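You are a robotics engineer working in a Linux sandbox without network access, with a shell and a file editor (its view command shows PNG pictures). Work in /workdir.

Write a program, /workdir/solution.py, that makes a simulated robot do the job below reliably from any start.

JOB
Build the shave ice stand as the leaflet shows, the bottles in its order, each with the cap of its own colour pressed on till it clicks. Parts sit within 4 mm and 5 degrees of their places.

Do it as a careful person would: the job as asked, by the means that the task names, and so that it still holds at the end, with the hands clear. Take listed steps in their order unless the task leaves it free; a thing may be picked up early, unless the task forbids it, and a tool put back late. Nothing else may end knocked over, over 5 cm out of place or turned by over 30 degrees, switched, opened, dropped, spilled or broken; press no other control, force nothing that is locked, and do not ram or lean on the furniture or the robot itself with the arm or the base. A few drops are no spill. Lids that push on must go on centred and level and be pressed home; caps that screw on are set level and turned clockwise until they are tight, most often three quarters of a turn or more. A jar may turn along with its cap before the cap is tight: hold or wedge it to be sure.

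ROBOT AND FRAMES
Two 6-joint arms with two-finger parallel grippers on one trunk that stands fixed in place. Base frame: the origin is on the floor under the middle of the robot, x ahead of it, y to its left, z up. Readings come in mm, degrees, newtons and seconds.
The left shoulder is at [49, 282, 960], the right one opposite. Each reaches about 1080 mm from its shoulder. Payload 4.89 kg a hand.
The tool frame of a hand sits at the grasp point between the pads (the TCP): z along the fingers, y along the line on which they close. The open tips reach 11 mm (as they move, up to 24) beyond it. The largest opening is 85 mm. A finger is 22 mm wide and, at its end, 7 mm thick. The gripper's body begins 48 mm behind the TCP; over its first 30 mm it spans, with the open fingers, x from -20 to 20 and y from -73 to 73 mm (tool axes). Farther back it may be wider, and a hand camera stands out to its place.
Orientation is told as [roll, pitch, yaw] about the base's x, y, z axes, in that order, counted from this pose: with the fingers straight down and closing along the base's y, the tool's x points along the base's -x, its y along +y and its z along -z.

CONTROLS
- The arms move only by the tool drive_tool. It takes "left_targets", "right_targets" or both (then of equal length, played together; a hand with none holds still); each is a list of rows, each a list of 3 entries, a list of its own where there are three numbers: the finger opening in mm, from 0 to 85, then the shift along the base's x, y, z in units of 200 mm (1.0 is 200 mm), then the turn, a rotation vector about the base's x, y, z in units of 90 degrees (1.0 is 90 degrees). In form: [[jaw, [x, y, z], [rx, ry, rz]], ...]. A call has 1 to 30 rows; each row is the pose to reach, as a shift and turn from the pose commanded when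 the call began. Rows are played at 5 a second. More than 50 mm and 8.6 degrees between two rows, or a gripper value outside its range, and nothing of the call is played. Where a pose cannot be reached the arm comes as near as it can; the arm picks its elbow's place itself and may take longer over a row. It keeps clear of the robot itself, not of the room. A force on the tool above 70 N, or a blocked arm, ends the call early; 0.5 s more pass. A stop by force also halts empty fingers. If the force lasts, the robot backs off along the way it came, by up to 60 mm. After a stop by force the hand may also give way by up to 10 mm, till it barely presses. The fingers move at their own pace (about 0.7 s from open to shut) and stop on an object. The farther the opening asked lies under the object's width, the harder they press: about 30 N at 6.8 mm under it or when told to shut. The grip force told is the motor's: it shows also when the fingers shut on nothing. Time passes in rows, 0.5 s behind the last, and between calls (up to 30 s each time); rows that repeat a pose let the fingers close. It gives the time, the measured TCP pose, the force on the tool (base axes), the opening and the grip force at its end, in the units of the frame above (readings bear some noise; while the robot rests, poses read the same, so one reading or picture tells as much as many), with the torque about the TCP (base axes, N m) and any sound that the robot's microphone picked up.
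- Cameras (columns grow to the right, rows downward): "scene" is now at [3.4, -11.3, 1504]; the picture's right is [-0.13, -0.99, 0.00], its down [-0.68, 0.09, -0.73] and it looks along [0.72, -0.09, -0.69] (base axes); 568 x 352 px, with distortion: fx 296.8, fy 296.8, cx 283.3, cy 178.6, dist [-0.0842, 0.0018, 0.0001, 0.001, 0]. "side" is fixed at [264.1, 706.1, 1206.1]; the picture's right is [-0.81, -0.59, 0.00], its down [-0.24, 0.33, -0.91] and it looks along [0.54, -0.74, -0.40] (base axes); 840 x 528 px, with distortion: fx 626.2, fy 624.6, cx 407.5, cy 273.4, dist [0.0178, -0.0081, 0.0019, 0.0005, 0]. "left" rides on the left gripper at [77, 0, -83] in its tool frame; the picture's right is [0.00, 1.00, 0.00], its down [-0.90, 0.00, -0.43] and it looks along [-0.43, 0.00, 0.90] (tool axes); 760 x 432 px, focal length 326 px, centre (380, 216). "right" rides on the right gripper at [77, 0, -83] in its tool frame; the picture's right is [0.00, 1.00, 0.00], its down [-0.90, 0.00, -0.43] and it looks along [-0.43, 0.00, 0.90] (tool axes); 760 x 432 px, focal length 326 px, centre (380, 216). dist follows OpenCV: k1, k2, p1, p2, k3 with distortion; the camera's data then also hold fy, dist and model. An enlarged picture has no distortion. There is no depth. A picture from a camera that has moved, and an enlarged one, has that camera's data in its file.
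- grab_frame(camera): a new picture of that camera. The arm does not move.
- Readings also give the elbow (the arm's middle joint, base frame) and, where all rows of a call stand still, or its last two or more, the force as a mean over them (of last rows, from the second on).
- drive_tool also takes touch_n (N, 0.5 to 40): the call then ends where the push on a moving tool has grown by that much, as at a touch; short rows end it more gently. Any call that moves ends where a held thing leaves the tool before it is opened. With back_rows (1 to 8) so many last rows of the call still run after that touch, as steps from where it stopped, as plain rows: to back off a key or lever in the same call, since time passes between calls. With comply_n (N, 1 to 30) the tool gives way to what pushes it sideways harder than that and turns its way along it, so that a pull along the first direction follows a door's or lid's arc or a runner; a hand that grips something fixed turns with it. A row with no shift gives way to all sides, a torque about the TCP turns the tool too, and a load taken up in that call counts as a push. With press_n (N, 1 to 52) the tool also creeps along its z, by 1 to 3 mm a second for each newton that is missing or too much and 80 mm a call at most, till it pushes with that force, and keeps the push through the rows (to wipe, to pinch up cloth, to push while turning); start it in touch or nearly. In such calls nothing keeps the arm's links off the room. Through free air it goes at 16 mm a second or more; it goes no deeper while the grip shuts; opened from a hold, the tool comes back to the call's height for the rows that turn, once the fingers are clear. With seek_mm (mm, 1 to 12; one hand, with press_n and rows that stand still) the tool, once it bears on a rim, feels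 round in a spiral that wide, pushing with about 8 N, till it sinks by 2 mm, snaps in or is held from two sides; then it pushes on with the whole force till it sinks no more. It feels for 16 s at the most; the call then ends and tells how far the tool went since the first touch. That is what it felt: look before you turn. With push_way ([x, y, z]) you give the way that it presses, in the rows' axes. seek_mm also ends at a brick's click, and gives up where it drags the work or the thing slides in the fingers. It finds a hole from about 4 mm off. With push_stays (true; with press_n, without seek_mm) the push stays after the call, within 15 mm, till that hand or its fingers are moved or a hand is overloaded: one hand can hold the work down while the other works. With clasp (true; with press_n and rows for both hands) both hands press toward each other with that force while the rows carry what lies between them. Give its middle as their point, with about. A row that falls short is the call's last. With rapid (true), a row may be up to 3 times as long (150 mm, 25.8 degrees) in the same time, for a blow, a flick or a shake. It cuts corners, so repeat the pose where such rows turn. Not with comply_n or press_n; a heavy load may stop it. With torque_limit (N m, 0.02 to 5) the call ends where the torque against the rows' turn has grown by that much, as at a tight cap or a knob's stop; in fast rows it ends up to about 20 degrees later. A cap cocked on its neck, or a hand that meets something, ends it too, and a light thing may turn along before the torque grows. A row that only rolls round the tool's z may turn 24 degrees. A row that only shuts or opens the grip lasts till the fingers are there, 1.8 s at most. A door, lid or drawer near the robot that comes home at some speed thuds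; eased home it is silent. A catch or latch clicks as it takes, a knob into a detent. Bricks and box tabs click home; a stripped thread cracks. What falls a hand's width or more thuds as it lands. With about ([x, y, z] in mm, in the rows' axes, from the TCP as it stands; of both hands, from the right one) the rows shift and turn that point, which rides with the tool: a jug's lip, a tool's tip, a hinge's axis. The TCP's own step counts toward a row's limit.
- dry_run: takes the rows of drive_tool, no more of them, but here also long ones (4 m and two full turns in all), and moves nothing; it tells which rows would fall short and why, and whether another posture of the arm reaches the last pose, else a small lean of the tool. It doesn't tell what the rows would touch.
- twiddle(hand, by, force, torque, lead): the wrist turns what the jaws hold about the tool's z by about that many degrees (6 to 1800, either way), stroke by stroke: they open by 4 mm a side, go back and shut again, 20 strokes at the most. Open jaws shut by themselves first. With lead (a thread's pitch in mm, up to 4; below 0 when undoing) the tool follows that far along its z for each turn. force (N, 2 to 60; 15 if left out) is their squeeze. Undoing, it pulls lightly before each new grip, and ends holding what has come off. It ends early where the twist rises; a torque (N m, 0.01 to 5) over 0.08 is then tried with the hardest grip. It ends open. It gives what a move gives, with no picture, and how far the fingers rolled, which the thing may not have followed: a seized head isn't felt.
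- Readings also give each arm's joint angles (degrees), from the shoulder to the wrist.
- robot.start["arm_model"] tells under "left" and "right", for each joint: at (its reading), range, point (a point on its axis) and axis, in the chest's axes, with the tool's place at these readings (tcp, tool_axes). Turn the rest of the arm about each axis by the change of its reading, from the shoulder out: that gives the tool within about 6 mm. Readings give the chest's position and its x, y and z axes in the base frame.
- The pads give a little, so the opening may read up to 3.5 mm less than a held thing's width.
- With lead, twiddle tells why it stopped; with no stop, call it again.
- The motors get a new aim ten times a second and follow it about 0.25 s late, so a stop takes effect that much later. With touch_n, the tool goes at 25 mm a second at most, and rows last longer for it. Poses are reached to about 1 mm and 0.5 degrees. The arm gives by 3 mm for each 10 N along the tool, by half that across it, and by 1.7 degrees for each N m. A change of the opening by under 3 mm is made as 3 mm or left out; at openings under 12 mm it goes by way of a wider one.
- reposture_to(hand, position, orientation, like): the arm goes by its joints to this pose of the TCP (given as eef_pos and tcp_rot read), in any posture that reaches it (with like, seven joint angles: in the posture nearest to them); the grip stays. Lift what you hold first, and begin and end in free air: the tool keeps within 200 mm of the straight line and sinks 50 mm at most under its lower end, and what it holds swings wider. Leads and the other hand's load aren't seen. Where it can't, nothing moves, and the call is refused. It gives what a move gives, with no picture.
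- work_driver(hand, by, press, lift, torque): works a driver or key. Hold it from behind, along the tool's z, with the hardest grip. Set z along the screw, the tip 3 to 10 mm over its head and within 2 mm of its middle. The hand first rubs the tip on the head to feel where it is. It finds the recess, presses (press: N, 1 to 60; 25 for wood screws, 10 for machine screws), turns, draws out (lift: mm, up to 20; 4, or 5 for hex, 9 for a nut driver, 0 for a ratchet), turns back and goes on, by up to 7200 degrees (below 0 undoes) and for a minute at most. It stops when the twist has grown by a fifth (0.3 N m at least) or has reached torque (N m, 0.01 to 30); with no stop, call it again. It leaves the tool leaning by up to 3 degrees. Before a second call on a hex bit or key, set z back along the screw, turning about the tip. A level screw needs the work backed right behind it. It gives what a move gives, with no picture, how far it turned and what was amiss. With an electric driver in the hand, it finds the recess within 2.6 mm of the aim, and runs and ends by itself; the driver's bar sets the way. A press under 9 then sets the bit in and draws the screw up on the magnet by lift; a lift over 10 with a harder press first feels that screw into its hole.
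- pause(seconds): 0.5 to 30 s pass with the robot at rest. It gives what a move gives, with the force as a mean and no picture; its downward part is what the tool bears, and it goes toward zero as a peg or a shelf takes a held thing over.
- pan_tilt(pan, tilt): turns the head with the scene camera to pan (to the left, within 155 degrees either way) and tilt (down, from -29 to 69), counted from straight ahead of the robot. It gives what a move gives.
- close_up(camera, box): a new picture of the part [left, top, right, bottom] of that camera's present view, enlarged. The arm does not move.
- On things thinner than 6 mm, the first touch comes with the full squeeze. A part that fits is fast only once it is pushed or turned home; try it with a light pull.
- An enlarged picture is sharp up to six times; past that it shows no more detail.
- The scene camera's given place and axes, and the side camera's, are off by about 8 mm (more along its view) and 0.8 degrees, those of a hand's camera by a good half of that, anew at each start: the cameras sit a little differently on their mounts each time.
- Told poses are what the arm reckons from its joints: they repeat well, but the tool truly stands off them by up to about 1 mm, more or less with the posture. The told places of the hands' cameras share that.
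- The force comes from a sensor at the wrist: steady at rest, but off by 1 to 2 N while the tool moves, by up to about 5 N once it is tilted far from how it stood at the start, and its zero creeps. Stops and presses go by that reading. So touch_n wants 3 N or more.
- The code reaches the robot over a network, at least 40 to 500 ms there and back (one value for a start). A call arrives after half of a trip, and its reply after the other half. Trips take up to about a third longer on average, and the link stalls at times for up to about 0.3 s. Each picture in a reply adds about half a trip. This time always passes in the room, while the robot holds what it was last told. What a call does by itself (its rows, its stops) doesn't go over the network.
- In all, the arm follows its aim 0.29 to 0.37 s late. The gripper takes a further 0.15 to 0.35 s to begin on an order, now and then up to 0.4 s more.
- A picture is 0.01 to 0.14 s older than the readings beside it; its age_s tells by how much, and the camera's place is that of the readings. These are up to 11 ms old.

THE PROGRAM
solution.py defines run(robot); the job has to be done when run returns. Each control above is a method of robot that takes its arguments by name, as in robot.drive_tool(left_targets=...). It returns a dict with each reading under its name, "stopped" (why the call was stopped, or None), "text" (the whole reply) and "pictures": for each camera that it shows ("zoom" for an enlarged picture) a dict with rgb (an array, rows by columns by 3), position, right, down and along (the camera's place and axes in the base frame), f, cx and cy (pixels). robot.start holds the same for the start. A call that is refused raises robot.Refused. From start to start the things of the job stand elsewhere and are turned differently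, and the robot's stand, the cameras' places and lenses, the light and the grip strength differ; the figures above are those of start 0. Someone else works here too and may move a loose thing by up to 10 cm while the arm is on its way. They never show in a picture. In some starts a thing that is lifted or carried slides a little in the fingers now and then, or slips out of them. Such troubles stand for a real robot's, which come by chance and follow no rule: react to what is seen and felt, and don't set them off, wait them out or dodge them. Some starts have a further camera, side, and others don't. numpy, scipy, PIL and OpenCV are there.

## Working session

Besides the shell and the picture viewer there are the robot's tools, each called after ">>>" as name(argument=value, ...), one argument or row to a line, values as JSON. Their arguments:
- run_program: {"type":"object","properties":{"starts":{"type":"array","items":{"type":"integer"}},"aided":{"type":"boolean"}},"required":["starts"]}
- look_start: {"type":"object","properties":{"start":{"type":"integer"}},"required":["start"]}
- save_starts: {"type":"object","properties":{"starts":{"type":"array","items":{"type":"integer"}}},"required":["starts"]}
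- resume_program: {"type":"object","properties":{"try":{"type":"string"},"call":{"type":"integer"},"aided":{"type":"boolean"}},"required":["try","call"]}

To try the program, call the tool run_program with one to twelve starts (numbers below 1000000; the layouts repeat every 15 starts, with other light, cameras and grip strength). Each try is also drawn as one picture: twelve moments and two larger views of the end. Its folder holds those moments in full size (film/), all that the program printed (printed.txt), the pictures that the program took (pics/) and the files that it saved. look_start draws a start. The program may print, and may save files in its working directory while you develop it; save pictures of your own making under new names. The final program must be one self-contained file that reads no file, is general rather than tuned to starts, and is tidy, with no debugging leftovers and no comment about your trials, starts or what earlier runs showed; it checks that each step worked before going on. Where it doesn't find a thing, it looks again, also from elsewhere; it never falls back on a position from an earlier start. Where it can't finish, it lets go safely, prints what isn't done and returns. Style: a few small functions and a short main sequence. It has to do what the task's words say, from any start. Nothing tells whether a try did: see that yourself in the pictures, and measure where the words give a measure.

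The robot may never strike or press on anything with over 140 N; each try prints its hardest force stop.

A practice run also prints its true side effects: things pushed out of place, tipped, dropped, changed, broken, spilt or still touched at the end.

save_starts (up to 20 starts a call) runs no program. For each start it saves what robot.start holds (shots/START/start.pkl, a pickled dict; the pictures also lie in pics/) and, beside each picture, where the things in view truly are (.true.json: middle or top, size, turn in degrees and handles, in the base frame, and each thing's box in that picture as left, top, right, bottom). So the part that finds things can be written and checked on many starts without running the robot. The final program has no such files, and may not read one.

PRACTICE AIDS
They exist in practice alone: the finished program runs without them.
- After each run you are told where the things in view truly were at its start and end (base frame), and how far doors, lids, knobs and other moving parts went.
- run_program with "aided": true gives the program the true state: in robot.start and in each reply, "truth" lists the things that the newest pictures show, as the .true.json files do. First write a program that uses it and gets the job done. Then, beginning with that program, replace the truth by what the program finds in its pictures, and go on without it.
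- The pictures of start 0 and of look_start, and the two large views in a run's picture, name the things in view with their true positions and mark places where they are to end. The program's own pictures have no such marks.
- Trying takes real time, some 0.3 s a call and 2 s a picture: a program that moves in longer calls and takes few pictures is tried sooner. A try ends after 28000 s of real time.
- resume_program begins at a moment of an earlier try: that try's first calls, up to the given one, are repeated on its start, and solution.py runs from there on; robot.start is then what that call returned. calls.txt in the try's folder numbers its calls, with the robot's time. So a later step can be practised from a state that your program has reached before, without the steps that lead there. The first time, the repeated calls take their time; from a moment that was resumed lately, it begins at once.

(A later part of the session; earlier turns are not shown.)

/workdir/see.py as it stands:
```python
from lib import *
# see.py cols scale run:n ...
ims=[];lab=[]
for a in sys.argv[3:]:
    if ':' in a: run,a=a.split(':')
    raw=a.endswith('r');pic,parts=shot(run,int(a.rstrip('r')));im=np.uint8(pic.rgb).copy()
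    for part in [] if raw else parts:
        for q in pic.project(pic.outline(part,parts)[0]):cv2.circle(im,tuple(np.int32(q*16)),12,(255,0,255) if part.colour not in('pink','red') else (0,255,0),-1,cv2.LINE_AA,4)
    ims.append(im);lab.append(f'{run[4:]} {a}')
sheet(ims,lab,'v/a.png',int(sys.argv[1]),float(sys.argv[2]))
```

```bash
cd /workdir && cat src/g_world.py src/y_dev.py
```

```text
# ---------------------------------------------------------------- knowing what is where

PARKED = (400, 560, 1100)
LOOKOUTS = [((620, 330, 1110), 0, 10), ((760, 420, 1060), 0, 0, -70), ((840, 330, 1040), 0, 8),
            ((760, 60, 1040), -25, 20), ((760, -20, 1020), -25, 5, 95)]
MORE_LOOKOUTS = [((600, 100, 1000), -20, 25), ((780, 560, 1040), 10, 10, 60), ((930, 420, 1020), 0, 25, 120),
                 ((940, 130, 1040), -20, 25, -110), ((860, 40, 1060), -25, 15, 150)]
STAND_DOUBT = doubt((1.5, 1.5, 0.15), (0.02, 0.02, 0.08))
PUSHED_DOUBT = doubt((10, 10, 0.15), (0.02, 0.02, 2))
SEATED_DOUBT = doubt((0.15, 0.15, 0.05), (0.05, 0.05, 0.05))
UNSEATED_DOUBT = doubt((0.6, 0.6, 2), (1.5, 1.5, 1.5))


class Job:
    def __init__(self, robot):
        self.arms = {hand: Arm(robot, hand) for hand in SIDE}
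        self.base, self.leaflet, self.sign = Part(BASE, "teal"), Part(LEAFLET, "printed"), Part(SIGN, "brown")
        self.bottle_rail, self.cup_rail = Part(BOTTLE_RAIL, "tan"), Part(CUP_RAIL, "brown")
        self.bottles, self.caps = ([Part(kind, colour) for colour in FLAVOURS] for kind in (BOTTLE, CAP))
        self.cups, self.blocks = [Part(CUP, "pink") for _ in range(3)], [Part(BLOCK, "white") for _ in range(2)]
        self.things = [self.base, self.bottle_rail, self.cup_rail, self.leaflet, self.sign,
                       *self.bottles, *self.cups, *self.blocks, *self.caps]
        self.steps = [self.blocks, [self.cup_rail], [self.bottle_rail], self.bottles, self.caps, self.cups, [self.sign]]
        self.parts = [part for step in self.steps for part in step]
        self.ground = None    # the outline of the table as far as things have been seen on it
        self.shaken = False    # whether things may have moved unseen

    def known(self, but=None):
        return [thing for thing in self.things if thing.pose is not None and thing is not but]

    def seated(self):
        return [part for part in self.parts if part.done]

    def loose(self):
        return [part for part in self.parts if part.pose is not None and not part.done]

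    def bears_others(self, part):
        """Whether a seated part is hidden and held in place by others that sit on it."""
        return part.done and any(other.host is part or part.kind is BLOCK and other is self.cup_rail for other in self.seated())


def way_out(arm, opening, obstacles):
    """The short straight way on which a hand in a tight place, or at the end of its reach, has most room."""
    tool = arm.pose
    room = lambda way: clearance(arm.hand, inverse(arm.hand, line(tool, shift(way) @ tool, 10)), opening, obstacles, arm.held)
    return max(70 * ways_back(arm.hand, tool), key=lambda way: np.minimum(room(way), 5).sum())


def swing_to(job, arm, target):
    opening = max(arm.jaw, arm.read("width"))
    plan = lambda start: route(arm.hand, start, target, opening, job.known(), arm.held, low=bool(arm.held))
    postures = plan(arm.pose)
    if postures is None:
        clear = shift(way_out(arm, opening, job.known())) @ arm.pose
        postures = plan(clear)
        note("way out", clear[:3, 3] - arm.pose[:3, 3], postures is not None)  #DEV
        if postures is None or arm.glide(clear, step=8, touch_n=10):
            raise Setback("no free way")
    arm.swing(postures)
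    if norm(arm.pose[:3, 3] - target[:3, 3]) > 8:
        raise Setback("the arm fell short")


def park(job, but=None):
    for arm in job.arms.values():
        rest = tool_pose(arm.hand, PARKED)
        if arm is not but and norm(arm.pose[:3, 3] - rest[:3, 3]) > 20:
            swing_to(job, arm, rest)


def travel(job, arm, target):
    """Takes the hand, and what it holds, to a pose by a free way. The other arm gets out of the way first."""
    park(job, but=arm)
    swing_to(job, arm, target)


def tour(job, lookouts):
    pictures = []
    for arm in sorted(job.arms.values(), key=lambda arm: -arm.pose[0, 3]):
        for k, lookout in enumerate(lookouts):
            travel(job, arm, tool_pose(arm.hand, *lookout))
            if k == 0:
                arm.set_jaw(85)
            pictures.append(arm.look())
    return pictures


def calibrate(job, pictures):
    """Finds the base and the rails, and from them how the cameras sit on the hands."""
    for reaches in ((16, 12, 8, 5, 3), (4, 2.5, 1.5, 1, 1)):
        marks = [mark.at(find(mark, pictures, [])[1]) for mark in (job.base, job.bottle_rail, job.cup_rail)]
        marks = [mark for mark in marks if mark.pose is not None]
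        fit({**dict.fromkeys(marks, ON_A_SURFACE), **{arm.camera: ON_A_MOUNT for arm in job.arms.values()}}, pictures, marks, reaches)
    note("cameras", [np.r_[difference(np.eye(4), arm.camera.pose)] for arm in job.arms.values()])  #DEV


def seat_of(part, near):
    return nearest_spin(part.kind, part.host.pose @ part.seat, near)


def sits(part, pose, within=3.2):
    """Whether this pose is the part's seat."""
    if part.host is None or part.host.pose is None:
        return False
    seat = seat_of(part, pose)
    return norm(moved(pose, part.kind.middle) - moved(seat, part.kind.middle)) < within and norm(difference(seat, pose)[1]) < 1.3 * within


def settle(job):
    """Puts the stand level on the table again and each seated part within the play of its seat."""
    ahead = unit(job.base.pose[:3, 0] * (1, 1, 0))
    job.base.pose = frame(ahead, np.cross(Z, ahead), Z, [*job.base.pose[:2, 3], TABLE])
    for part in job.seated():
        seat = part.host.pose @ part.seat
        offset = (part.middle - moved(seat, part.kind.middle)) * (1, 1, 0)
        part.pose = shift(unit(offset) * min(norm(offset), 0.3 if part.kind is CAP else 1.2)) @ seat


def track_stand(job, pictures, scenery):
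    """Fits the base and all that sits in it to the pictures, more widely if it was pushed. Returns how well it fits."""
    stand, best = [job.base] + job.seated(), (-1, None)
    for freedom, reaches in ((STAND_DOUBT, (5, 3, 1.5, 1)), (PUSHED_DOUBT, (16, 12, 8, 5, 3, 1.5, 1))):
        fit({job.base: freedom, **dict.fromkeys(job.seated(), SEATED_DOUBT)}, pictures, scenery, reaches)
        settle(job)
        share = edge_share(stand, pictures, scenery)
        if share > best[0] + 0.1:
            if freedom is PUSHED_DOUBT: note("pushed", round(best[0], 2), round(share, 2))  #DEV
            best = share, [part.pose for part in stand]
        if share > 0.75:
            break
    for part, pose in zip(stand, best[1]):
        part.pose = pose
    return best[0]


def refined(job, part, pictures, freedom):
    """The belief in a part's pose, and that pose, once it is fitted to the pictures."""
    probe = part.at(part.pose)
    fit({probe: freedom}, pictures, job.known(part), (5, 3, 1.5, 1))
    return belief(probe, pictures, job.known(part)), probe.pose


def relocate(job, thing, pose):
    """Gives a thing a new pose. What sits in the base goes along with it."""
    for part in job.seated() if thing is job.base else ():
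        part.pose = pose @ inv(thing.pose) @ part.pose
    if thing.kind in (BOTTLE_RAIL, CUP_RAIL) and pose[2, 2] < 0:    # a rail has no wrong side
        pose = pose @ shift(Z * RAIL_THICKNESS) @ turn(X, 180)
    thing.pose = pose
    thing.done = sits(thing, pose) and (thing.done or thing.kind is not CAP)
    if thing.done:
        thing.pose = nearest_spin(thing.kind, pose, thing.host.pose @ thing.seat)


def update(job, pictures, least=SURE):
    """Checks each thing against the pictures and searches them for those that are not where they were."""
    if job.base.pose is not None:
        track_stand(job, pictures, job.known())
    suspects = [thing for thing in job.things if thing.pose is None]
    for thing in job.known(job.leaflet):
        if not job.bears_others(thing):
            in_seat = sits(thing, thing.pose, within=8)
            sure, pose = refined(job, thing, pictures, UNSEATED_DOUBT if in_seat else ON_A_SURFACE)
            note("  check", thing, round(sure, 2), (moved(pose, thing.kind.middle) - thing.middle).round(1), difference(nearest_spin(thing.kind, thing.pose, pose), pose)[1].round(1), thing.done)  #DEV
            if sure > (DOUBTFUL if in_seat else SURE):
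                relocate(job, thing, pose)
            else:
                suspects.append(thing)
                thing.pose = thing.pose if thing.done or thing is job.base else None
    for thing in sorted(suspects, key=job.things.index):
        scenery = [] if thing is job.base else job.known(thing)
        seats = [part.host.pose @ part.seat for part in job.parts if part.kind is thing.kind and part.host in job.known()]
        sure, pose = max(find(thing, pictures, scenery, thorough=True), best_fit(thing, seats, pictures, scenery, UNSEATED_DOUBT, 15),
                         key=lambda match: match[0])
        if sure > (least if thing.pose is None else SURE):
            relocate(job, thing, pose)
        note("  search", thing, round(sure, 2), None if pose is None else (moved(pose, thing.kind.middle).round(), pose[:3, 2].round(1)), thing.done)  #DEV
    if job.base.pose is not None:
        settle(job)
    for picture in pictures: show(picture, job.known())  #DEV


def review(job, pictures=None):
    """Looks the whole table over, and from further places if a thing is missing. Returns the pictures."""
    pictures = pictures or tour(job, LOOKOUTS)
    update(job, pictures)
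    if len(job.known()) < len(job.things):
        pictures += tour(job, MORE_LOOKOUTS)
        update(job, pictures, LIKELY)
    return pictures


def read_order(job, pictures):
    """The bottles' colours from left to right, as the leaflet's view from above shows them."""
    dots = moved(job.leaflet.pose, LEAFLET_DOTS[:, None] + level(oval(3, 3, count=8), 0)[:, (0, 2, 1)])
    votes = np.array([[tints_at(dot, colour, pictures, job.known()).sum() for colour in FLAVOURS] for dot in dots])
    note("votes", votes.round().astype(int).tolist())  #DEV
    places, order = linear_sum_assignment(-votes)
    if np.sum(votes[places, order] > 4) < 4:
        job.leaflet.pose = None
        raise Setback("the leaflet can't be read")
    return order


def assign_seats(job, order):
    seats = [(job.cup_rail, job.base, (0, SOCKET_Y - PEG_Y, PLATE_TOP + LOW_STEP)),
             (job.bottle_rail, job.base, (0, SOCKET_Y + PEG_Y, PLATE_TOP + HIGH_STEP)), (job.sign, job.base, (0, SIGN_Y, PLATE_TOP))]
    seats += [(block, job.base, (x, SOCKET_Y, PLATE_TOP)) for block, x in zip(job.blocks, (-SOCKET_X, SOCKET_X))]
    seats += [(job.bottles[k], job.bottle_rail, ((place - 2) * BOTTLE_PITCH, 0, -HIGH_STEP)) for place, k in enumerate(order)]
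    seats += [(cap, bottle, Z * (NECK_TOP - CAP_DEPTH)) for cap, bottle in zip(job.caps, job.bottles)]
    seats += [(cup, job.cup_rail, ((place - 1) * CUP_PITCH, 0, -LOW_STEP)) for place, cup in enumerate(job.cups)]
    for part, host, offset in seats:
        part.host, part.seat = host, shift(offset)


def survey(job):
    """Finds all things, reads the leaflet and gives each part its seat."""
    pictures = tour(job, LOOKOUTS)
    calibrate(job, pictures)
    pictures = review(job, pictures)
    if job.base.pose is None or job.leaflet.pose is None:
        raise Setback("the base or the leaflet was not found")
    assign_seats(job, read_order(job, pictures))
    job.ground = cv2.convexHull(np.float32([thing.middle[:2] for thing in job.known()]))


import pickle, time, os
LOG = open("notes.txt", "w", buffering=1)
COUNT = [0]
T0 = time.time()
RESUME = None
SPOIL = {}
EDIT = None
np.set_printoptions(precision=1, suppress=True, linewidth=200)


def note(*words):
    print(*words, file=LOG)


def trace(arm, options):
    COUNT[0] += 1
    r = arm.reading
    tail = [l for l in r["text"].split("\n") if not l.startswith(("left", "right", "chest", "head", "clock", "stopped in row"))]
    stop = (r["stopped"] or "").replace("the force on the tool changed by as much as was asked", "TOUCH").split("; the commanded")[0]
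    note(f"   {COUNT[0]} t={r['clock']:.0f}/{time.time() - T0:.0f} {arm.hand[0]} {arm.pose[:3, 3]} F{np.array(arm.read('contact_force'))} w{arm.read('width')}/{arm.jaw:.0f} g{arm.read('grasp_force'):.0f}", list(options.values()) or "", stop, " | ".join(tail))


def keep(data, arm):
    COUNT[0] += 1
    data["number"] = COUNT[0]
    LAST[id(data["rgb"])] = COUNT[0]
    pickle.dump(dict(pic={k: v for k, v in data.items() if k != "rgb"}, hand=arm.hand, tool=arm.pose, width=arm.read("width"), mount=arm.camera.pose, gains=arm.camera.gains,
                     truth=arm.truth, held=arm.held and (arm.held.kind.name, arm.held.colour, arm.held.pose)), open(f"look{COUNT[0]:03d}.pkl", "wb"))


LAST = {}


def show(picture, parts):
    pickle.dump(([(p.kind.name, p.colour, p.pose, p.done) for p in parts], picture.camera.pose, picture.camera.gains), open(f"world{picture.number:03d}.pkl", "wb"))
    note("   pic", picture.number)


def snapshot(job):
    index = lambda thing: None if thing is None else job.things.index(thing)
    pickle.dump(dict(things=[(t.pose, index(t.host), t.seat, t.done) for t in job.things], ground=job.ground, shaken=job.shaken, count=COUNT[0],
                     arms={h: (a.jaw, a.camera.pose, a.camera.gains) for h, a in job.arms.items()}), open(f"state{COUNT[0]:03d}.pkl", "wb"))


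def resume(job):
    if not RESUME:
        return False
    state = pickle.loads(bytes.fromhex(RESUME))
    for t, (t.pose, host, t.seat, t.done) in zip(job.things, state["things"]):
        t.host = None if host is None else job.things[host]
    job.ground, job.shaken, COUNT[0] = state["ground"], state["shaken"], state["count"]
    for h, a in job.arms.items():
        a.jaw, a.camera.pose, a.camera.gains = state["arms"][h]
    if EDIT:
        EDIT(job)
    return True


def spoil(tool, part):
    offsets = SPOIL.get(part.kind.name)
    if offsets:
        note("spoiled by", offsets[0])
        return shift([*offsets.pop(0), 0]) @ tool
    return tool


CHAOS = {}
DICE = np.random.default_rng()
Arm.truth = None
plain_play = Arm.play


def chaotic_play(self, poses, **options):
    if self.held and not options and len(poses) > 9 and DICE.random() < CHAOS.get(self.held.kind.name, 0):
        CHAOS[self.held.kind.name] /= 3
        k = DICE.integers(2, max(0.6 * len(poses), 3))
        plain_play(self, poses[:k])
        note("CHAOS drop", self.held, (self.pose @ self.held.pose)[:3, 3].round())
        self.held, jaw, self.jaw = None, self.jaw, min(self.read("width") + 8, 85)
        plain_play(self, poses[k:k + 2])
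        self.jaw = jaw
        raise Setback("chaos")
    return plain_play(self, poses, **options)


Arm.play = chaotic_play
plain_lower = lower


def lower(arm, tool, entry):
    if arm.held and DICE.random() < CHAOS.get("low", 0):
        arm.glide(shift(Z * (entry + DICE.uniform(3, 20))) @ tool)
        note("CHAOS drop low", arm.held, (arm.pose @ arm.held.pose)[:3, 3].round())
        arm.held, jaw = None, arm.jaw
        arm.set_jaw(min(arm.read("width") + 8, 85))
        arm.jaw = jaw
        raise Setback("chaos")
    return plain_lower(arm, tool, entry)
```

```bash
cd /workdir && sed -n 455,530p runs/023_start201/notes.txt | cut -c1-200; export OMP_NUM_THREADS=1 OPENBLAS_NUM_THREADS=1; python see.py 2 1.3 023_start201:329 329r 331 331r 337r
```

```text
after 0.75 [-0.6  0.6  0.7] [ 0.  -0.8 -0. ] 
   pic 297
== brown sign right 11.8 0.0 stop 40.0 40.0
   298 t=812/1376 r [ 931.5 -395.3  902.8] F[0.3 0.6 0.1] w23.7/24 g0   
confirm 0.99 [ 1.1  0.3  0.  -0.   0.  -0. ]
   pic 299
   300 t=817/1382 r [ 963.7 -387.9  814.7] F[-0.1  0.7 -0.3] w23.7/24 g0 [6]  
   301 t=818/1384 r [ 963.7 -387.9  814.7] F[0.2 0.4 0.1] w12.2/4 g22   
   302 t=820/1386 r [ 963.6 -388.   842.2] F[ 0.3  0.8 -1. ] w12.2/4 g23   
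   303 t=824/1393 r [ 722.8 -397.3  835.5] F[0.4 1.7 0.6] w12.2/4 g22   
in hand 0 0.97 [-0.1 -0.5  2.1 -0.1 -1.3 -0. ]
   pic 304
   pic 304
   305 t=826/1397 r [ 723.9 -396.7  821.5] F[0.1 1.3 1.3] w12.2/4 g23   
   306 t=827/1399 r [ 724.4 -396.6  815.2] F[0.7 1.1 3.8] w12.2/4 g22 [5]  
short by [ 0.6  0.4 -1.1]
   307 t=828/1401 r [ 724.5 -396.8  813.1] F[0.3 1.3 0.9] w24.0/24 g0   
   308 t=831/1404 r [ 707.8 -368.7  902.8] F[0.1 1.7 0.6] w24.0/24 g0   
confirm 0.98 [-0.6  1.8 -0.  -0.  -0.  -0.7]
   pic 309
== pink cup right 57.5 0.0 seat 40.0 40.0
   310 t=838/1413 r [1073.4 -369.7  887.2] F[-0.4  0.5 -0.1] w69.4/70 g0   
confirm 0.83 [ 0.1  0.5 -0.  -0.  -0.  -0. ]
   pic 311
   312 t=843/1419 r [1104.  -361.3  797.7] F[ 0.1  0.7 -0.3] w69.4/70 g0 [6]  
   313 t=845/1422 r [1104.  -361.2  798.2] F[ 0.4  0.4 -0.1] w54.4/50 g13   
   314 t=846/1424 r [1104.1 -361.3  825.5] F[-0.2  0.7 -1.3] w54.4/50 g14   
   315 t=860/1455 r [807.6 -98.9 866. ] F[ 0.   0.1 -0.3] w54.4/50 g13   
in hand 15 0.75 [-2.5 -0.2  3.4  0.  -0.2 -0. ]
   pic 316
host 0.79 [ 0.1  0.2  0.   0.   0.  -0. ]
   pic 316
   317 t=863/1462 r [ 804.  -100.9  849.4] F[0.4 0.9 0.3] w54.4/50 g14   
   318 t=866/1466 r [ 804.  -100.2  835. ] F[0.  0.7 0.4] w54.4/50 g13 [5]  
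   319 t=868/1472 r [ 803.8 -100.3  815.4] F[0.4 0.8 0.7] w54.4/50 g14 [5] stopped in row 9 (right hand): TOUCH 
short by [ 0.1  0.  -0.3]
   320 t=870/1476 r [ 803.8 -100.3  815.3] F[ 0.3  0.5 -0.3] w69.1/70 g0   
   321 t=872/1478 r [ 772.3 -108.7  904.4] F[ 0.2  1.1 -0.3] w69.1/70 g0   
after 0.8 [-1.6 -0.4  0.1] [ 0.2 -0.7 -0. ] 
   pic 322
== brown sign right 11.8 0.5 seat 50.0 50.0
   323 t=877/1485 r [ 684.9 -327.4  932. ] F[-0.1  1.7  1.2] w23.7/24 g0   
confirm 0.98 [ 0.3 -0.1  0.  -0.   0.   0.2]
   pic 324
   325 t=883/1491 r [ 721.4 -390.9  870.2] F[-0.6  1.6  1.7] w23.7/24 g0 [6]  
   326 t=884/1493 r [ 721.3 -390.9  870.2] F[-0.5  1.9  1.6] w12.2/4 g22   
   327 t=886/1496 r [ 720.4 -391.7  899. ] F[-0.2  1.7  0.6] w12.2/4 g22   
   328 t=894/1512 r [ 926.2 -101.3  952. ] F[0.3 0.6 0.1] w12.2/4 g22   
in hand 0 0.97 [ 3.  -0.6  0.1  0.   1.2 -0.1]
   pic 329
   330 t=896/1516 r [ 926.3 -101.2  918.7] F[0.1 0.9 0.2] w12.2/4 g23   
host 0.91 [ 0.2 -0.4  0.   0.   0.  -0. ]
   pic 331
   332 t=898/1520 r [ 926.4 -101.3  903.8] F[ 0.2  0.9 -0.2] w12.2/4 g22   
   333 t=900/1526 r [ 925.6 -101.2  890.7] F[-0.1  1.1  2.8] w12.2/4 g23 [5]  
   334 t=902/1530 r [ 925.2 -101.2  890.6] F[0.8 1.8 1.3] w12.2/4 g23 [5] stopped in row 3 (right hand): TOUCH 
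short by [-0.8  0.   1.7]
   335 t=903/1532 r [ 925.2 -101.2  890.6] F[0.4 1.3 0.3] w24.0/24 g0   
   336 t=905/1537 r [ 852.4 -100.2  951.7] F[ 0.6  1.2 -0.5] w24.0/24 g0   
after 0.19 [-0.1 -1.1 -0.6] [ 1.2  0.1 -0.1] 
   pic 337
   338 t=910/1543 r [ 619.8 -330.5 1110.1] F[0.3 0.1 0.1] w24.0/24 g0   
   339 t=911/1545 r [ 619.9 -330.5 1110. ] F[ 0.1  0.5 -0.1] w85.1/85 g0   
   341 t=915/1549 r [ 760.3 -420.  1059.6] F[-0.1 -0.4 -0.2] w85.1/85 g0   
   343 t=919/1554 r [ 840.3 -329.6 1040. ] F[-0.4 -0.7  0. ] w85.1/85 g0   
   345 t=922/1558 r [ 759.1  -60.4 1040.3] F[0.1 0.2 0. ] w85.1/85 g0   
   347 t=926/1563 r [ 761.    20.6 1020.1] F[ 0.  -0.4  0.3] w85.1/85 g0   
   349 t=932/1569 r [ 399.9 -559.8 1100. ] F[0.4 0.  0.1] w85.1/85 g0   
   350 t=935/1572 l [ 619.9  329.8 1109.7] F[ 0.6 -0.3  0.9] w37.8/38 g0   
   351 t=937/1574 l [ 619.8  329.9 1109.8] F[ 0.6 -0.3  0.9] w84.8/85 g0   
   353 t=941/1578 l [ 760.2  420.4 1060.2] F[ 0.5 -0.6  1.3] w84.8/85 g0   
   355 t=944/1582 l [ 840.1  329.9 1040.1] F[ 0.8 -0.4  0.5] w84.8/85 g0   
   357 t=948/1585 l [ 759.8   59.8 1039.3] F[ 1.4 -0.3  0.3] w84.8/85 g0   
   359 t=952/1590 l [ 760.1  -20.3 1019.9] F[ 0.7 -0.2  1.4] w84.8/85 g0   
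  check teal base 0.85 [ 0.1 -0.1  0. ] [0. 0. 0.] False
  check brown sign 0.16 [ 1.1  0.4 -1.8] [-2.1  0.9 -1.9] True
```

View /workdir/v/a.png

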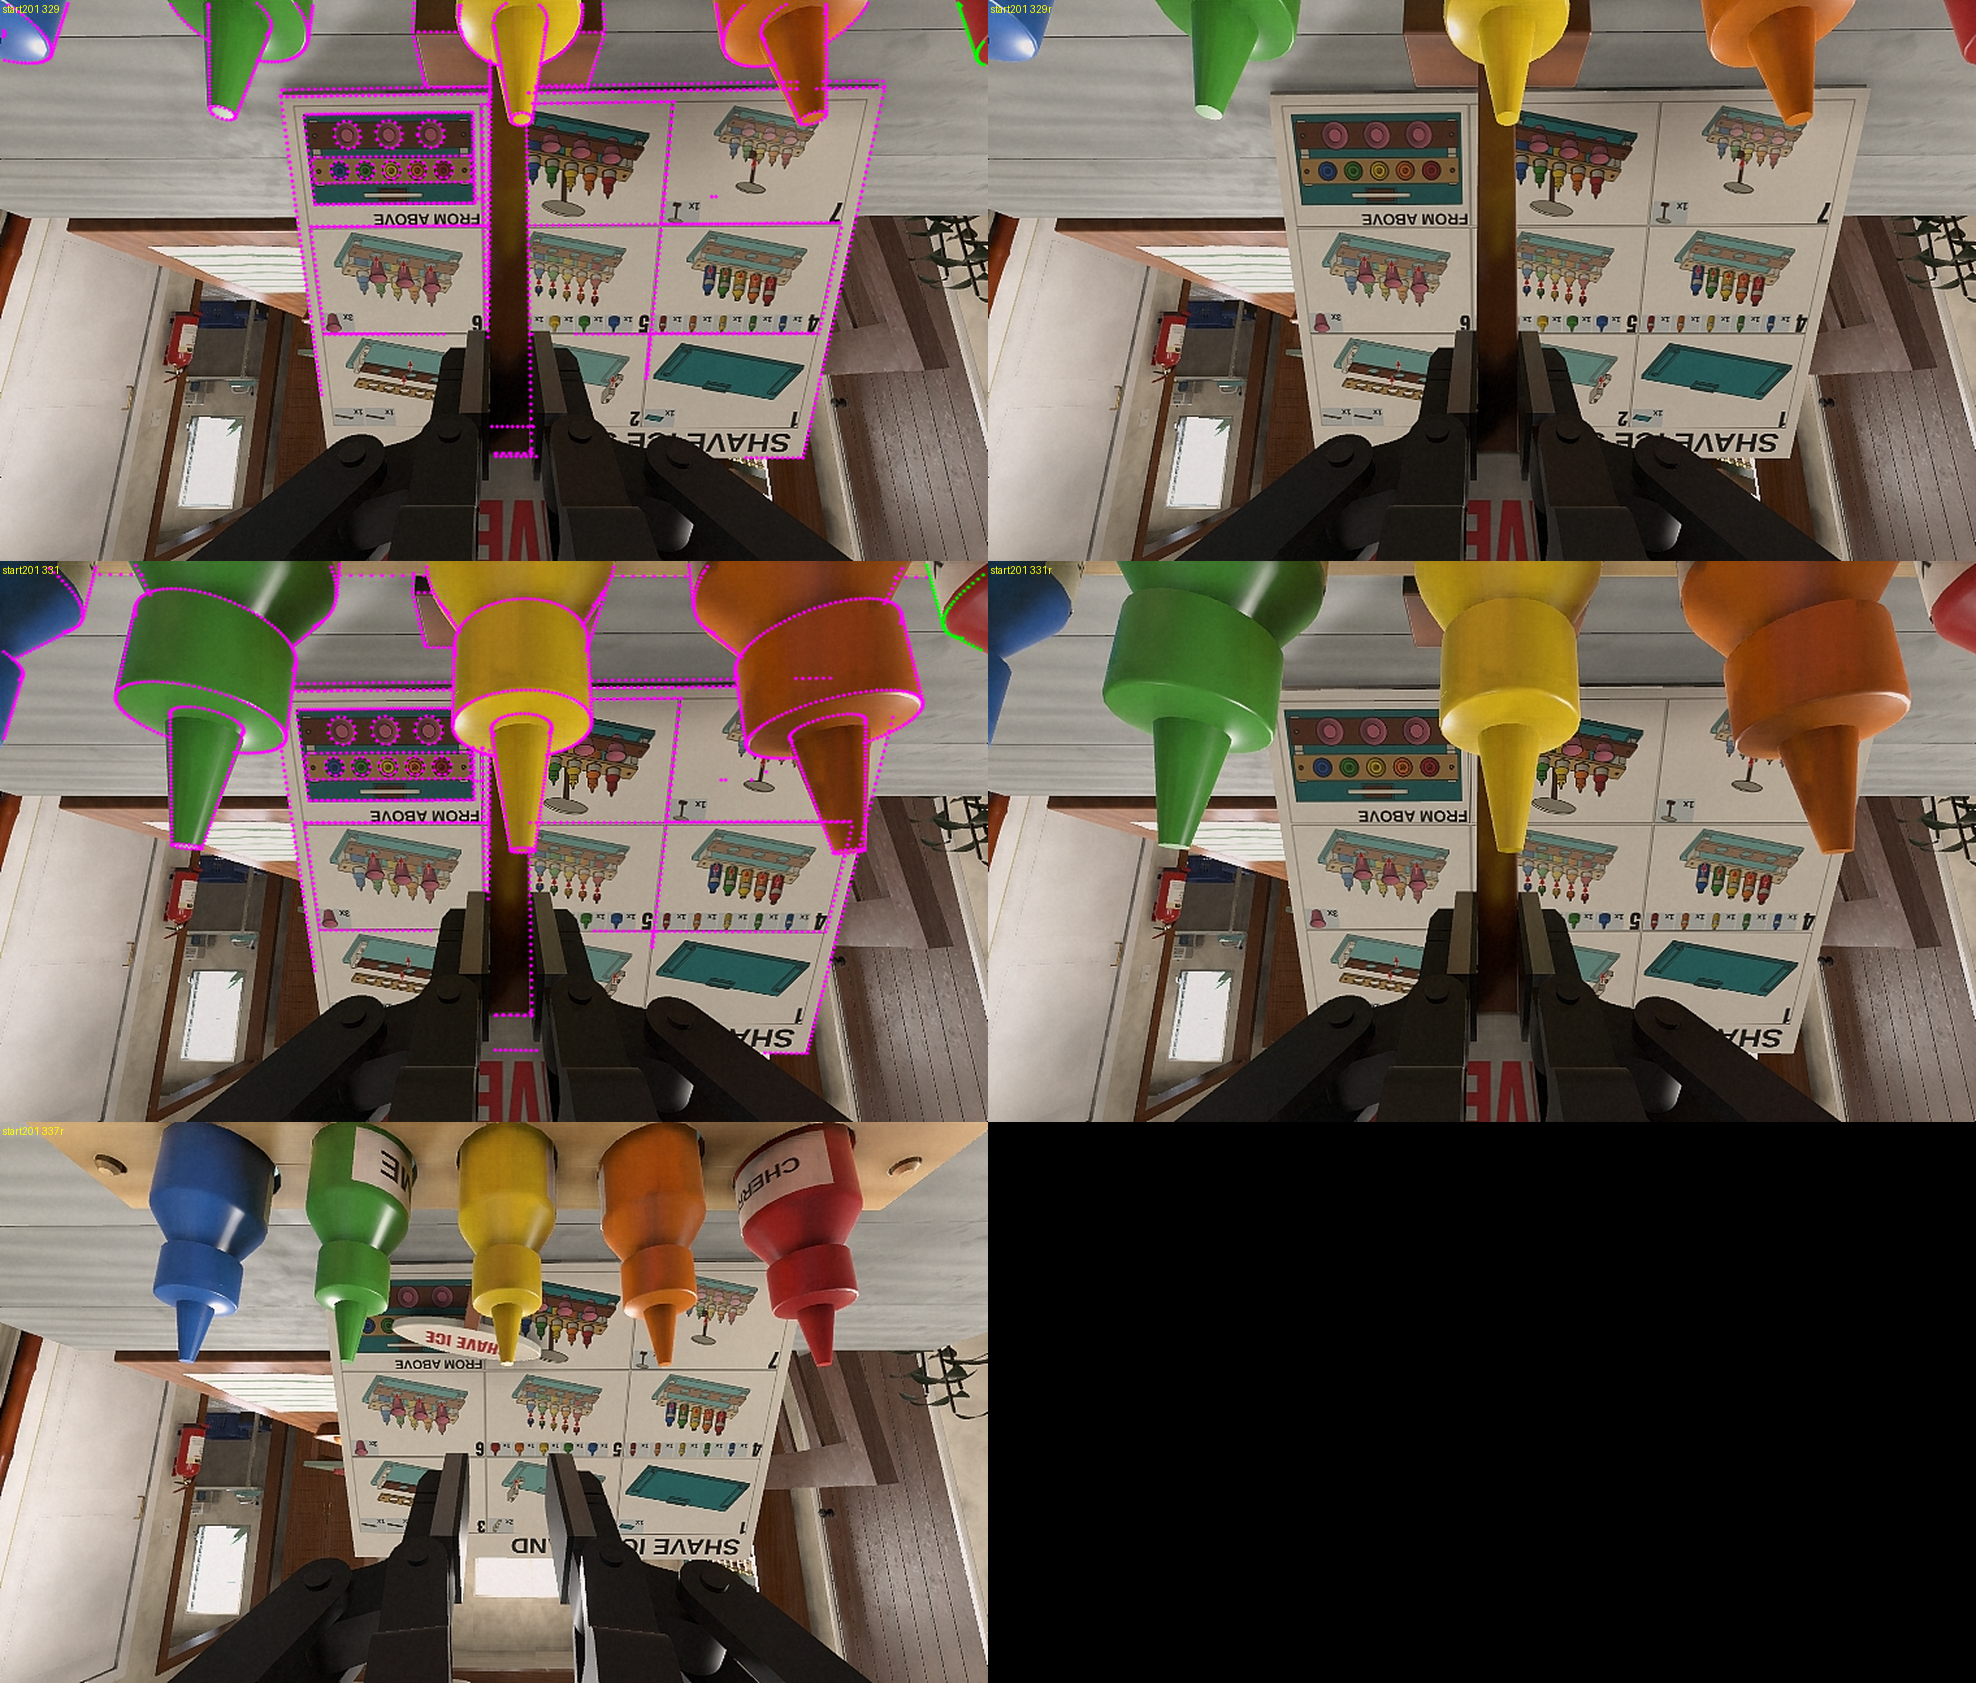

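```bash
cd /workdir && for r in runs/023_start* runs/016_start*; do echo "--- $r"; awk '/^== brown sign.* seat/{f=1;c=0} f{print; c++; if($1=="after"||$1=="!!"){f=0}}' $r/notes.txt | grep -v "pic " | grep -E "==|in hand|short|after|felt|\[5\]|!!" | cut -c1-130; done
```

```text
--- runs/023_start200
== brown sign right 11.8 0.5 seat 50.0 50.0
in hand 0 0.93 [ 5.1 -0.2  0.7  0.1  1.8 -0.1]
   388 t=1196/2161 r [ 929.4 -100.7  893.1] F[0.3 0.7 1.6] w11.9/4 g24 [5]  
   389 t=1198/2165 r [ 929.7 -100.5  893.1] F[0.6 0.4 1.1] w11.9/4 g24 [5] stopped in row 3 (right hand): TOUCH 
short by [0.2 0.2 1.4]
after 0.22 [-0.1  0.3 -1.1] [ 0.6 -0.1 -1. ] 
== brown sign right 11.8 1.5 seat 41.0 60.0
in hand 0 0.95 [-0.6 -0.4 -0.3  0.1 -0.2 -0.1]
   427 t=1312/2309 r [ 922.2 -100.3  891.5] F[0.1 0.9 3.8] w11.9/4 g24 [5]  
   428 t=1313/2312 r [ 922.7 -100.3  891.5] F[1.1 0.6 1.4] w11.9/4 g24 [5] stopped in row 3 (right hand): TOUCH 
short by [ 0.1 -0.2  1.2]
after 0.61 [ 0.1 -0.  -0.1] [-0.   2.4  0.2] 
--- runs/023_start201
== brown sign right 11.8 0.5 seat 50.0 50.0
in hand 0 0.97 [ 3.  -0.6  0.1  0.   1.2 -0.1]
   333 t=900/1526 r [ 925.6 -101.2  890.7] F[-0.1  1.1  2.8] w12.2/4 g23 [5]  
   334 t=902/1530 r [ 925.2 -101.2  890.6] F[0.8 1.8 1.3] w12.2/4 g23 [5] stopped in row 3 (right hand): TOUCH 
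short by [-0.8  0.   1.7]
after 0.19 [-0.1 -1.1 -0.6] [ 1.2  0.1 -0.1] 
== brown sign right 11.8 0.5 seat 50.0 50.0
in hand 0 0.91 [ 0.3 -0.3  0.8 -0.  -0.2  0.1]
   417 t=1130/1876 r [ 927.4 -101.   887.6] F[ 0.3  1.3 -0.3] w12.2/4 g19 [5]  
   418 t=1131/1879 r [ 926.9 -101.3  887.1] F[0.3 0.5 4.7] w12.2/4 g19 [5]  
short by [-0.2  0.1 -0.2]
after 0.56 [ 0.4  0.  -0.1] [ 0.   1.9 -0.3] 
--- runs/023_start202
== brown sign right 11.8 0.5 seat 50.0 50.0
in hand 0 0.95 [ 0.4  0.  -2.7  0.   1.3 -0.1]
   456 t=1239/2003 r [ 920.7 -101.6  887.1] F[0.  0.5 2.7] w12.1/4 g24 [5]  
   457 t=1240/2006 r [ 921.9 -101.6  886.8] F[0.1 0.2 0.5] w12.1/4 g24 [5] stopped in row 3 (right hand): TOUCH 
short by [0.3 0.6 1.1]
after 0.64 [-0.2  0.1  0.6] [-0.1 -0.6 -0.1] 
--- runs/023_start203
== brown sign right 11.8 0.5 seat 50.0 50.0
in hand 15 0.84 [ 0.2 -0.6  0.3  0.1 -0.2  0.1]
   329 t=912/1616 r [910.3 -83.6 888.1] F[0.  1.6 0.7] w12.0/4 g22 [5]  
   330 t=913/1619 r [909.3 -83.4 888.3] F[0.6 2.  4.9] w12.0/4 g22 [5]  
short by [-0.6  0.1  0.3]
after 0.58 [-0.1  0.1  0.9] [ 0.  -0.1 -0.8] 
--- runs/023_start204
== brown sign right 11.8 0.0 seat 40.0 40.0
in hand 0 0.94 [ 0.3  0.1 -0.6 -0.   0.3  0. ]
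   356 t=944/1743 r [785.4 -83.9 867.2] F[ 0.1 -1.4  2.9] w12.0/4 g26 [5]  
   357 t=945/1746 r [785.7 -84.2 867. ] F[-0.1 -1.4  0.7] w12.0/4 g26 [5] stopped in row 3 (right hand): TOUCH 
short by [ 0.4 -0.3  0.9]
after 0.89 [ 1.4 -0.8 -0.3] [-0.1  0.5 -0.6] 
--- runs/023_start205
== brown sign right 11.8 0.5 seat 50.0 50.0
in hand 0 0.92 [ 0.5 -0.6  1.5 -0.  -0.6  0.1]
   449 t=1263/2105 r [913.7 -21.1 888.2] F[ 0.7 -0.8 -0.1] w12.0/4 g21 [5]  
   450 t=1264/2108 r [913.1 -20.1 887.8] F[ 0.1 -1.   3.8] w12.0/4 g21 [5]  
short by [-0.3  0.4 -0.8]
after 0.45 [ 0.3  0.2 -0.9] [-0.1  2.4 -0.6] 
--- runs/023_start206
== brown sign right 11.8 0.5 seat 50.0 50.0
in hand 0 0.93 [ 0.9  0.4 -1.6 -0.   1.1  0. ]
   352 t=894/1481 r [930.2 -99.5 892.8] F[-0.6  1.7  1.3] w12.1/4 g25 [5] stopped in row 7 (right hand): TOUCH 
short by [-0.3  0.5  6.3]
felt [-1.9 -0.7 -0.3]
after 0.59 [ 0.3 -0.4 -1. ] [-0.1  2.3 -0.5] 
--- runs/023_start207
== brown sign right 11.8 0.5 seat 50.0 50.0
in hand 0 0.95 [-0.1  0.7  0.6 -0.2 -0.5  0.2]
   330 t=946/1699 r [ 927.6 -104.9  887.9] F[-1.3  0.6 -0.2] w12.0/4 g31 [5]  
   331 t=947/1702 r [ 927.4 -104.8  887.5] F[-2.2 -0.1  4.5] w12.0/4 g32 [5]  
short by [-0.1 -0.3  0.2]
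after 0.71 [-0.2 -0.3  0.3] [ 0.1 -0.5  0. ] 
--- runs/023_start208
== brown sign right 11.8 0.5 seat 50.0 50.0
in hand 0 0.92 [-0.4 -0.6  0.5  0.2 -0.4 -0.1]
   303 t=792/1388 r [957.4 -97.6 892.1] F[ 0.3 -1.2 -1.4] w12.0/4 g26 [5] stopped in row 8 (right hand): TOUCH 
short by [-0.2  0.5  5.9]
felt [-2.1 -0.2 -1. ]
after 0.64 [-0.1  0.2 -1.2] [0.2 1.6 1.3] 
--- runs/023_start209
== brown sign right 11.8 0.5 seat 50.0 50.0
in hand 0 0.92 [ 0.4 -0.4 -0.  -0.  -0.1  0.1]
   348 t=953/1667 r [943.1 -46.6 887.7] F[-0.8  1.8 -2.5] w12.1/4 g27 [5]  
   349 t=955/1671 r [942.6 -47.  887.6] F[-0.6  1.9  1.8] w12.1/4 g26 [5]  
short by [ 0.1 -0.2  0.1]
after 0.51 [ 0.3 -0.1  0.2] [ 0.3  2.1 -0.3] 
--- runs/023_start210
== brown sign right 11.8 0.5 seat 50.0 50.0
in hand 0 0.87 [ 0.4 -0.7  0.5 -0.  -0.2 -0.2]
   332 t=894/1594 r [ 927.8 -100.9  887.9] F[-0.8 -0.7  2.9] w12.1/4 g26 [5]  
   333 t=896/1598 r [ 927.7 -100.3  887.6] F[-0.4 -0.6  7.1] w12.1/4 g26 [5]  
short by [ 0.1  0.7 -0.2]
after 0.53 [ 0.3  0.3 -0.3] [-0.1  1.7 -0.6] 
--- runs/023_start211
== brown sign right 11.8 0.5 seat 50.0 50.0
in hand 0 0.92 [-0.1 -1.1  1.2 -0.1 -0.6 -0. ]
   338 t=934/1637 r [931.4 -99.9 887.6] F[1.7 1.1 0.8] w12.0/4 g31 [5]  
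   339 t=935/1641 r [ 930.7 -100.2  887.5] F[0.5 1.3 1.8] w12.0/4 g30 [5] stopped in row 2 (right hand): TOUCH 
short by [-0.3 -0.2 -0.3]
after 0.55 [ 0.4 -0.1 -0.4] [-0.   2.1 -0.5] 
--- runs/016_start13
== brown sign right 11.8 0.5 seat 50.0 50.0
in hand 0 0.93 [ 0.6  0.5 -1.6  0.   0.9  0.3]
   369 t=1032/1617 r [ 956.1 -101.   893.5] F[-0.9  1.2 -0.7] w11.9/4 g32 [5] stopped in row 8 (right hand): TOUCH 
short by [-0.3  0.   7.3]
felt [-1.2  0.1 -0.2]
after 0.73 [ 0.4  0.1 -0.8] [0.  2.1 0.5] 
--- runs/016_start14
== brown sign right 11.8 0.5 seat 50.0 50.0
in hand 0 0.92 [ 0.5 -0.7  1.2 -0.1 -0.5 -0.1]
   314 t=827/1461 r [945.7 -43.2 887.9] F[-0.5  0.1  0.9] w12.1/4 g25 [5]  
   315 t=828/1464 r [945.5 -43.2 887.7] F[-0.8  0.   4.8] w12.1/4 g24 [5]  
short by [-0.   0.1 -0.7]
after 0.52 [ 0.4 -0.  -0.2] [ 0.  2. -1.] 
--- runs/016_start60
== brown sign right 11.8 0.5 seat 50.0 50.0
in hand 0 0.9 [-0.8  0.5  3.  -0.1 -1.5 -0. ]
   331 t=920/1519 r [ 933.3 -100.8  888.3] F[-0.1  0.3 -2.4] w11.9/4 g25 [5]  
   332 t=921/1522 r [ 932.2 -100.3  887.4] F[-0.5 -0.8  1.7] w11.9/4 g25 [5]  
short by [-0.3  0.2 -0.5]
after 0.46 [-0.1 -0.   0.4] [ 0.1 -0.7  0.4] 
--- runs/016_start61
== brown sign right 11.8 0.5 seat 50.0 50.0
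in hand 0 0.9 [ 0.2 -0.1 -1.1  0.1  0.7 -0.2]
   336 t=926/1571 r [ 930.1 -100.4  892.7] F[ 1.1 -0.8 -3.4] w11.9/4 g24 [5] stopped in row 8 (right hand): TOUCH 
short by [-0.2  0.4  6.5]
felt [-0.6 -0.1 -0.5]
after 0.58 [ 0.4 -0.4 -0.9] [-0.2  2.  -0.5] 
--- runs/016_start62
== brown sign right 11.8 0.0 seat 40.0 40.0
in hand 0 0.93 [ 0.1  0.3 -0.1 -0.  -0.2  0.1]
   319 t=905/1483 r [775.5 -40.4 866.3] F[ 1.7 -1.  -0.9] w12.0/4 g34 [5]  
   320 t=906/1487 r [775.4 -40.4 866. ] F[ 2.1 -0.8 -0.1] w12.0/4 g34 [5] stopped in row 3 (right hand): TOUCH 
short by [-0.1 -0.5  0.4]
after 0.79 [-0.2 -0.4  1.3] [ 0.1  0.4 -0. ] 
--- runs/016_start64
== brown sign right 11.8 0.5 seat 50.0 50.0
in hand 0 0.88 [ 0.4 -0.1  0.8 -0.1 -0.2 -0.1]
   318 t=933/1546 r [946.  -98.9 887.8] F[-0.4 -1.6  1.1] w11.9/4 g25 [5]  
   319 t=934/1550 r [945.9 -98.7 887.2] F[-0.4 -1.7  5.5] w11.9/4 g25 [5]  
short by [-0.3  0.2 -0.4]
after 0.79 [ 0.3 -0.1 -0.6] [0.  1.9 0. ] 
--- runs/016_start65
== brown sign right 11.8 0.5 seat 50.0 50.0
in hand 0 0.87 [ 0.1 -0.6 -0.1  0.3  0.1 -0.1]
   329 t=974/1716 r [ 926.  -101.   887.6] F[-2.  -0.3  0.7] w12.1/4 g29 [5]  
   330 t=975/1720 r [ 925.8 -100.9  887.5] F[-1.3 -0.8  1.1] w12.1/4 g29 [5] stopped in row 3 (right hand): TOUCH 
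short by [-0.3 -0.   0.4]
after 0.63 [ 0.6 -0.2 -1.1] [-0.2  2.6 -0.6] 
--- runs/016_start67
== brown sign right 11.8 0.5 seat 50.0 50.0
in hand 0 0.93 [ 0.5  0.2 -2.9  0.1  1.5  0.1]
   326 t=1017/1622 r [ 921.1 -103.   893. ] F[ 0.1 -0.4 -0.8] w12.0/4 g31 [5] stopped in row 7 (right hand): TOUCH 
short by [-0.4 -0.2  7.5]
felt [-0.1 -0.4  1. ]
after 0.56 [ 0.6 -0.1 -0.4] [-0.   2.7  0.2] 
--- runs/016_start69
== brown sign right 11.8 0.0 seat 40.0 40.0
in hand 0 0.93 [ 0.   0.1  0.7  0.  -0.5  0.2]
   352 t=978/1655 r [785.6 -85.1 866.4] F[ 0.3  1.8 -0.8] w12.0/4 g30 [5]  
   353 t=979/1659 r [784.9 -85.3 865.5] F[-0.2  2.3 -0.2] w12.0/4 g30 [5] stopped in row 3 (right hand): TOUCH 
short by [-0.5 -0.1  0. ]
after 0.79 [-0.2  0.   1.2] [-0.   0.5  0.7] 
--- runs/016_start72
== brown sign right 11.8 0.5 seat 50.0 50.0
in hand 0 0.92 [ 0.1 -0.  -2.   0.2  0.9 -0.4]
   398 t=1260/2007 r [ 928.  -107.3  887.1] F[ 3.5 -1.1  0.4] w12.0/4 g28 [5]  
   399 t=1262/2010 r [ 927.9 -107.2  887.1] F[ 3.9 -0.4 -0.9] w12.0/4 g28 [5] stopped in row 3 (right hand): TOUCH 
short by [ 0.  -0.2  1.5]
after 0.44 [ 0.5 -0.  -0.9] [ 0.   2.6 -0.4] 
```

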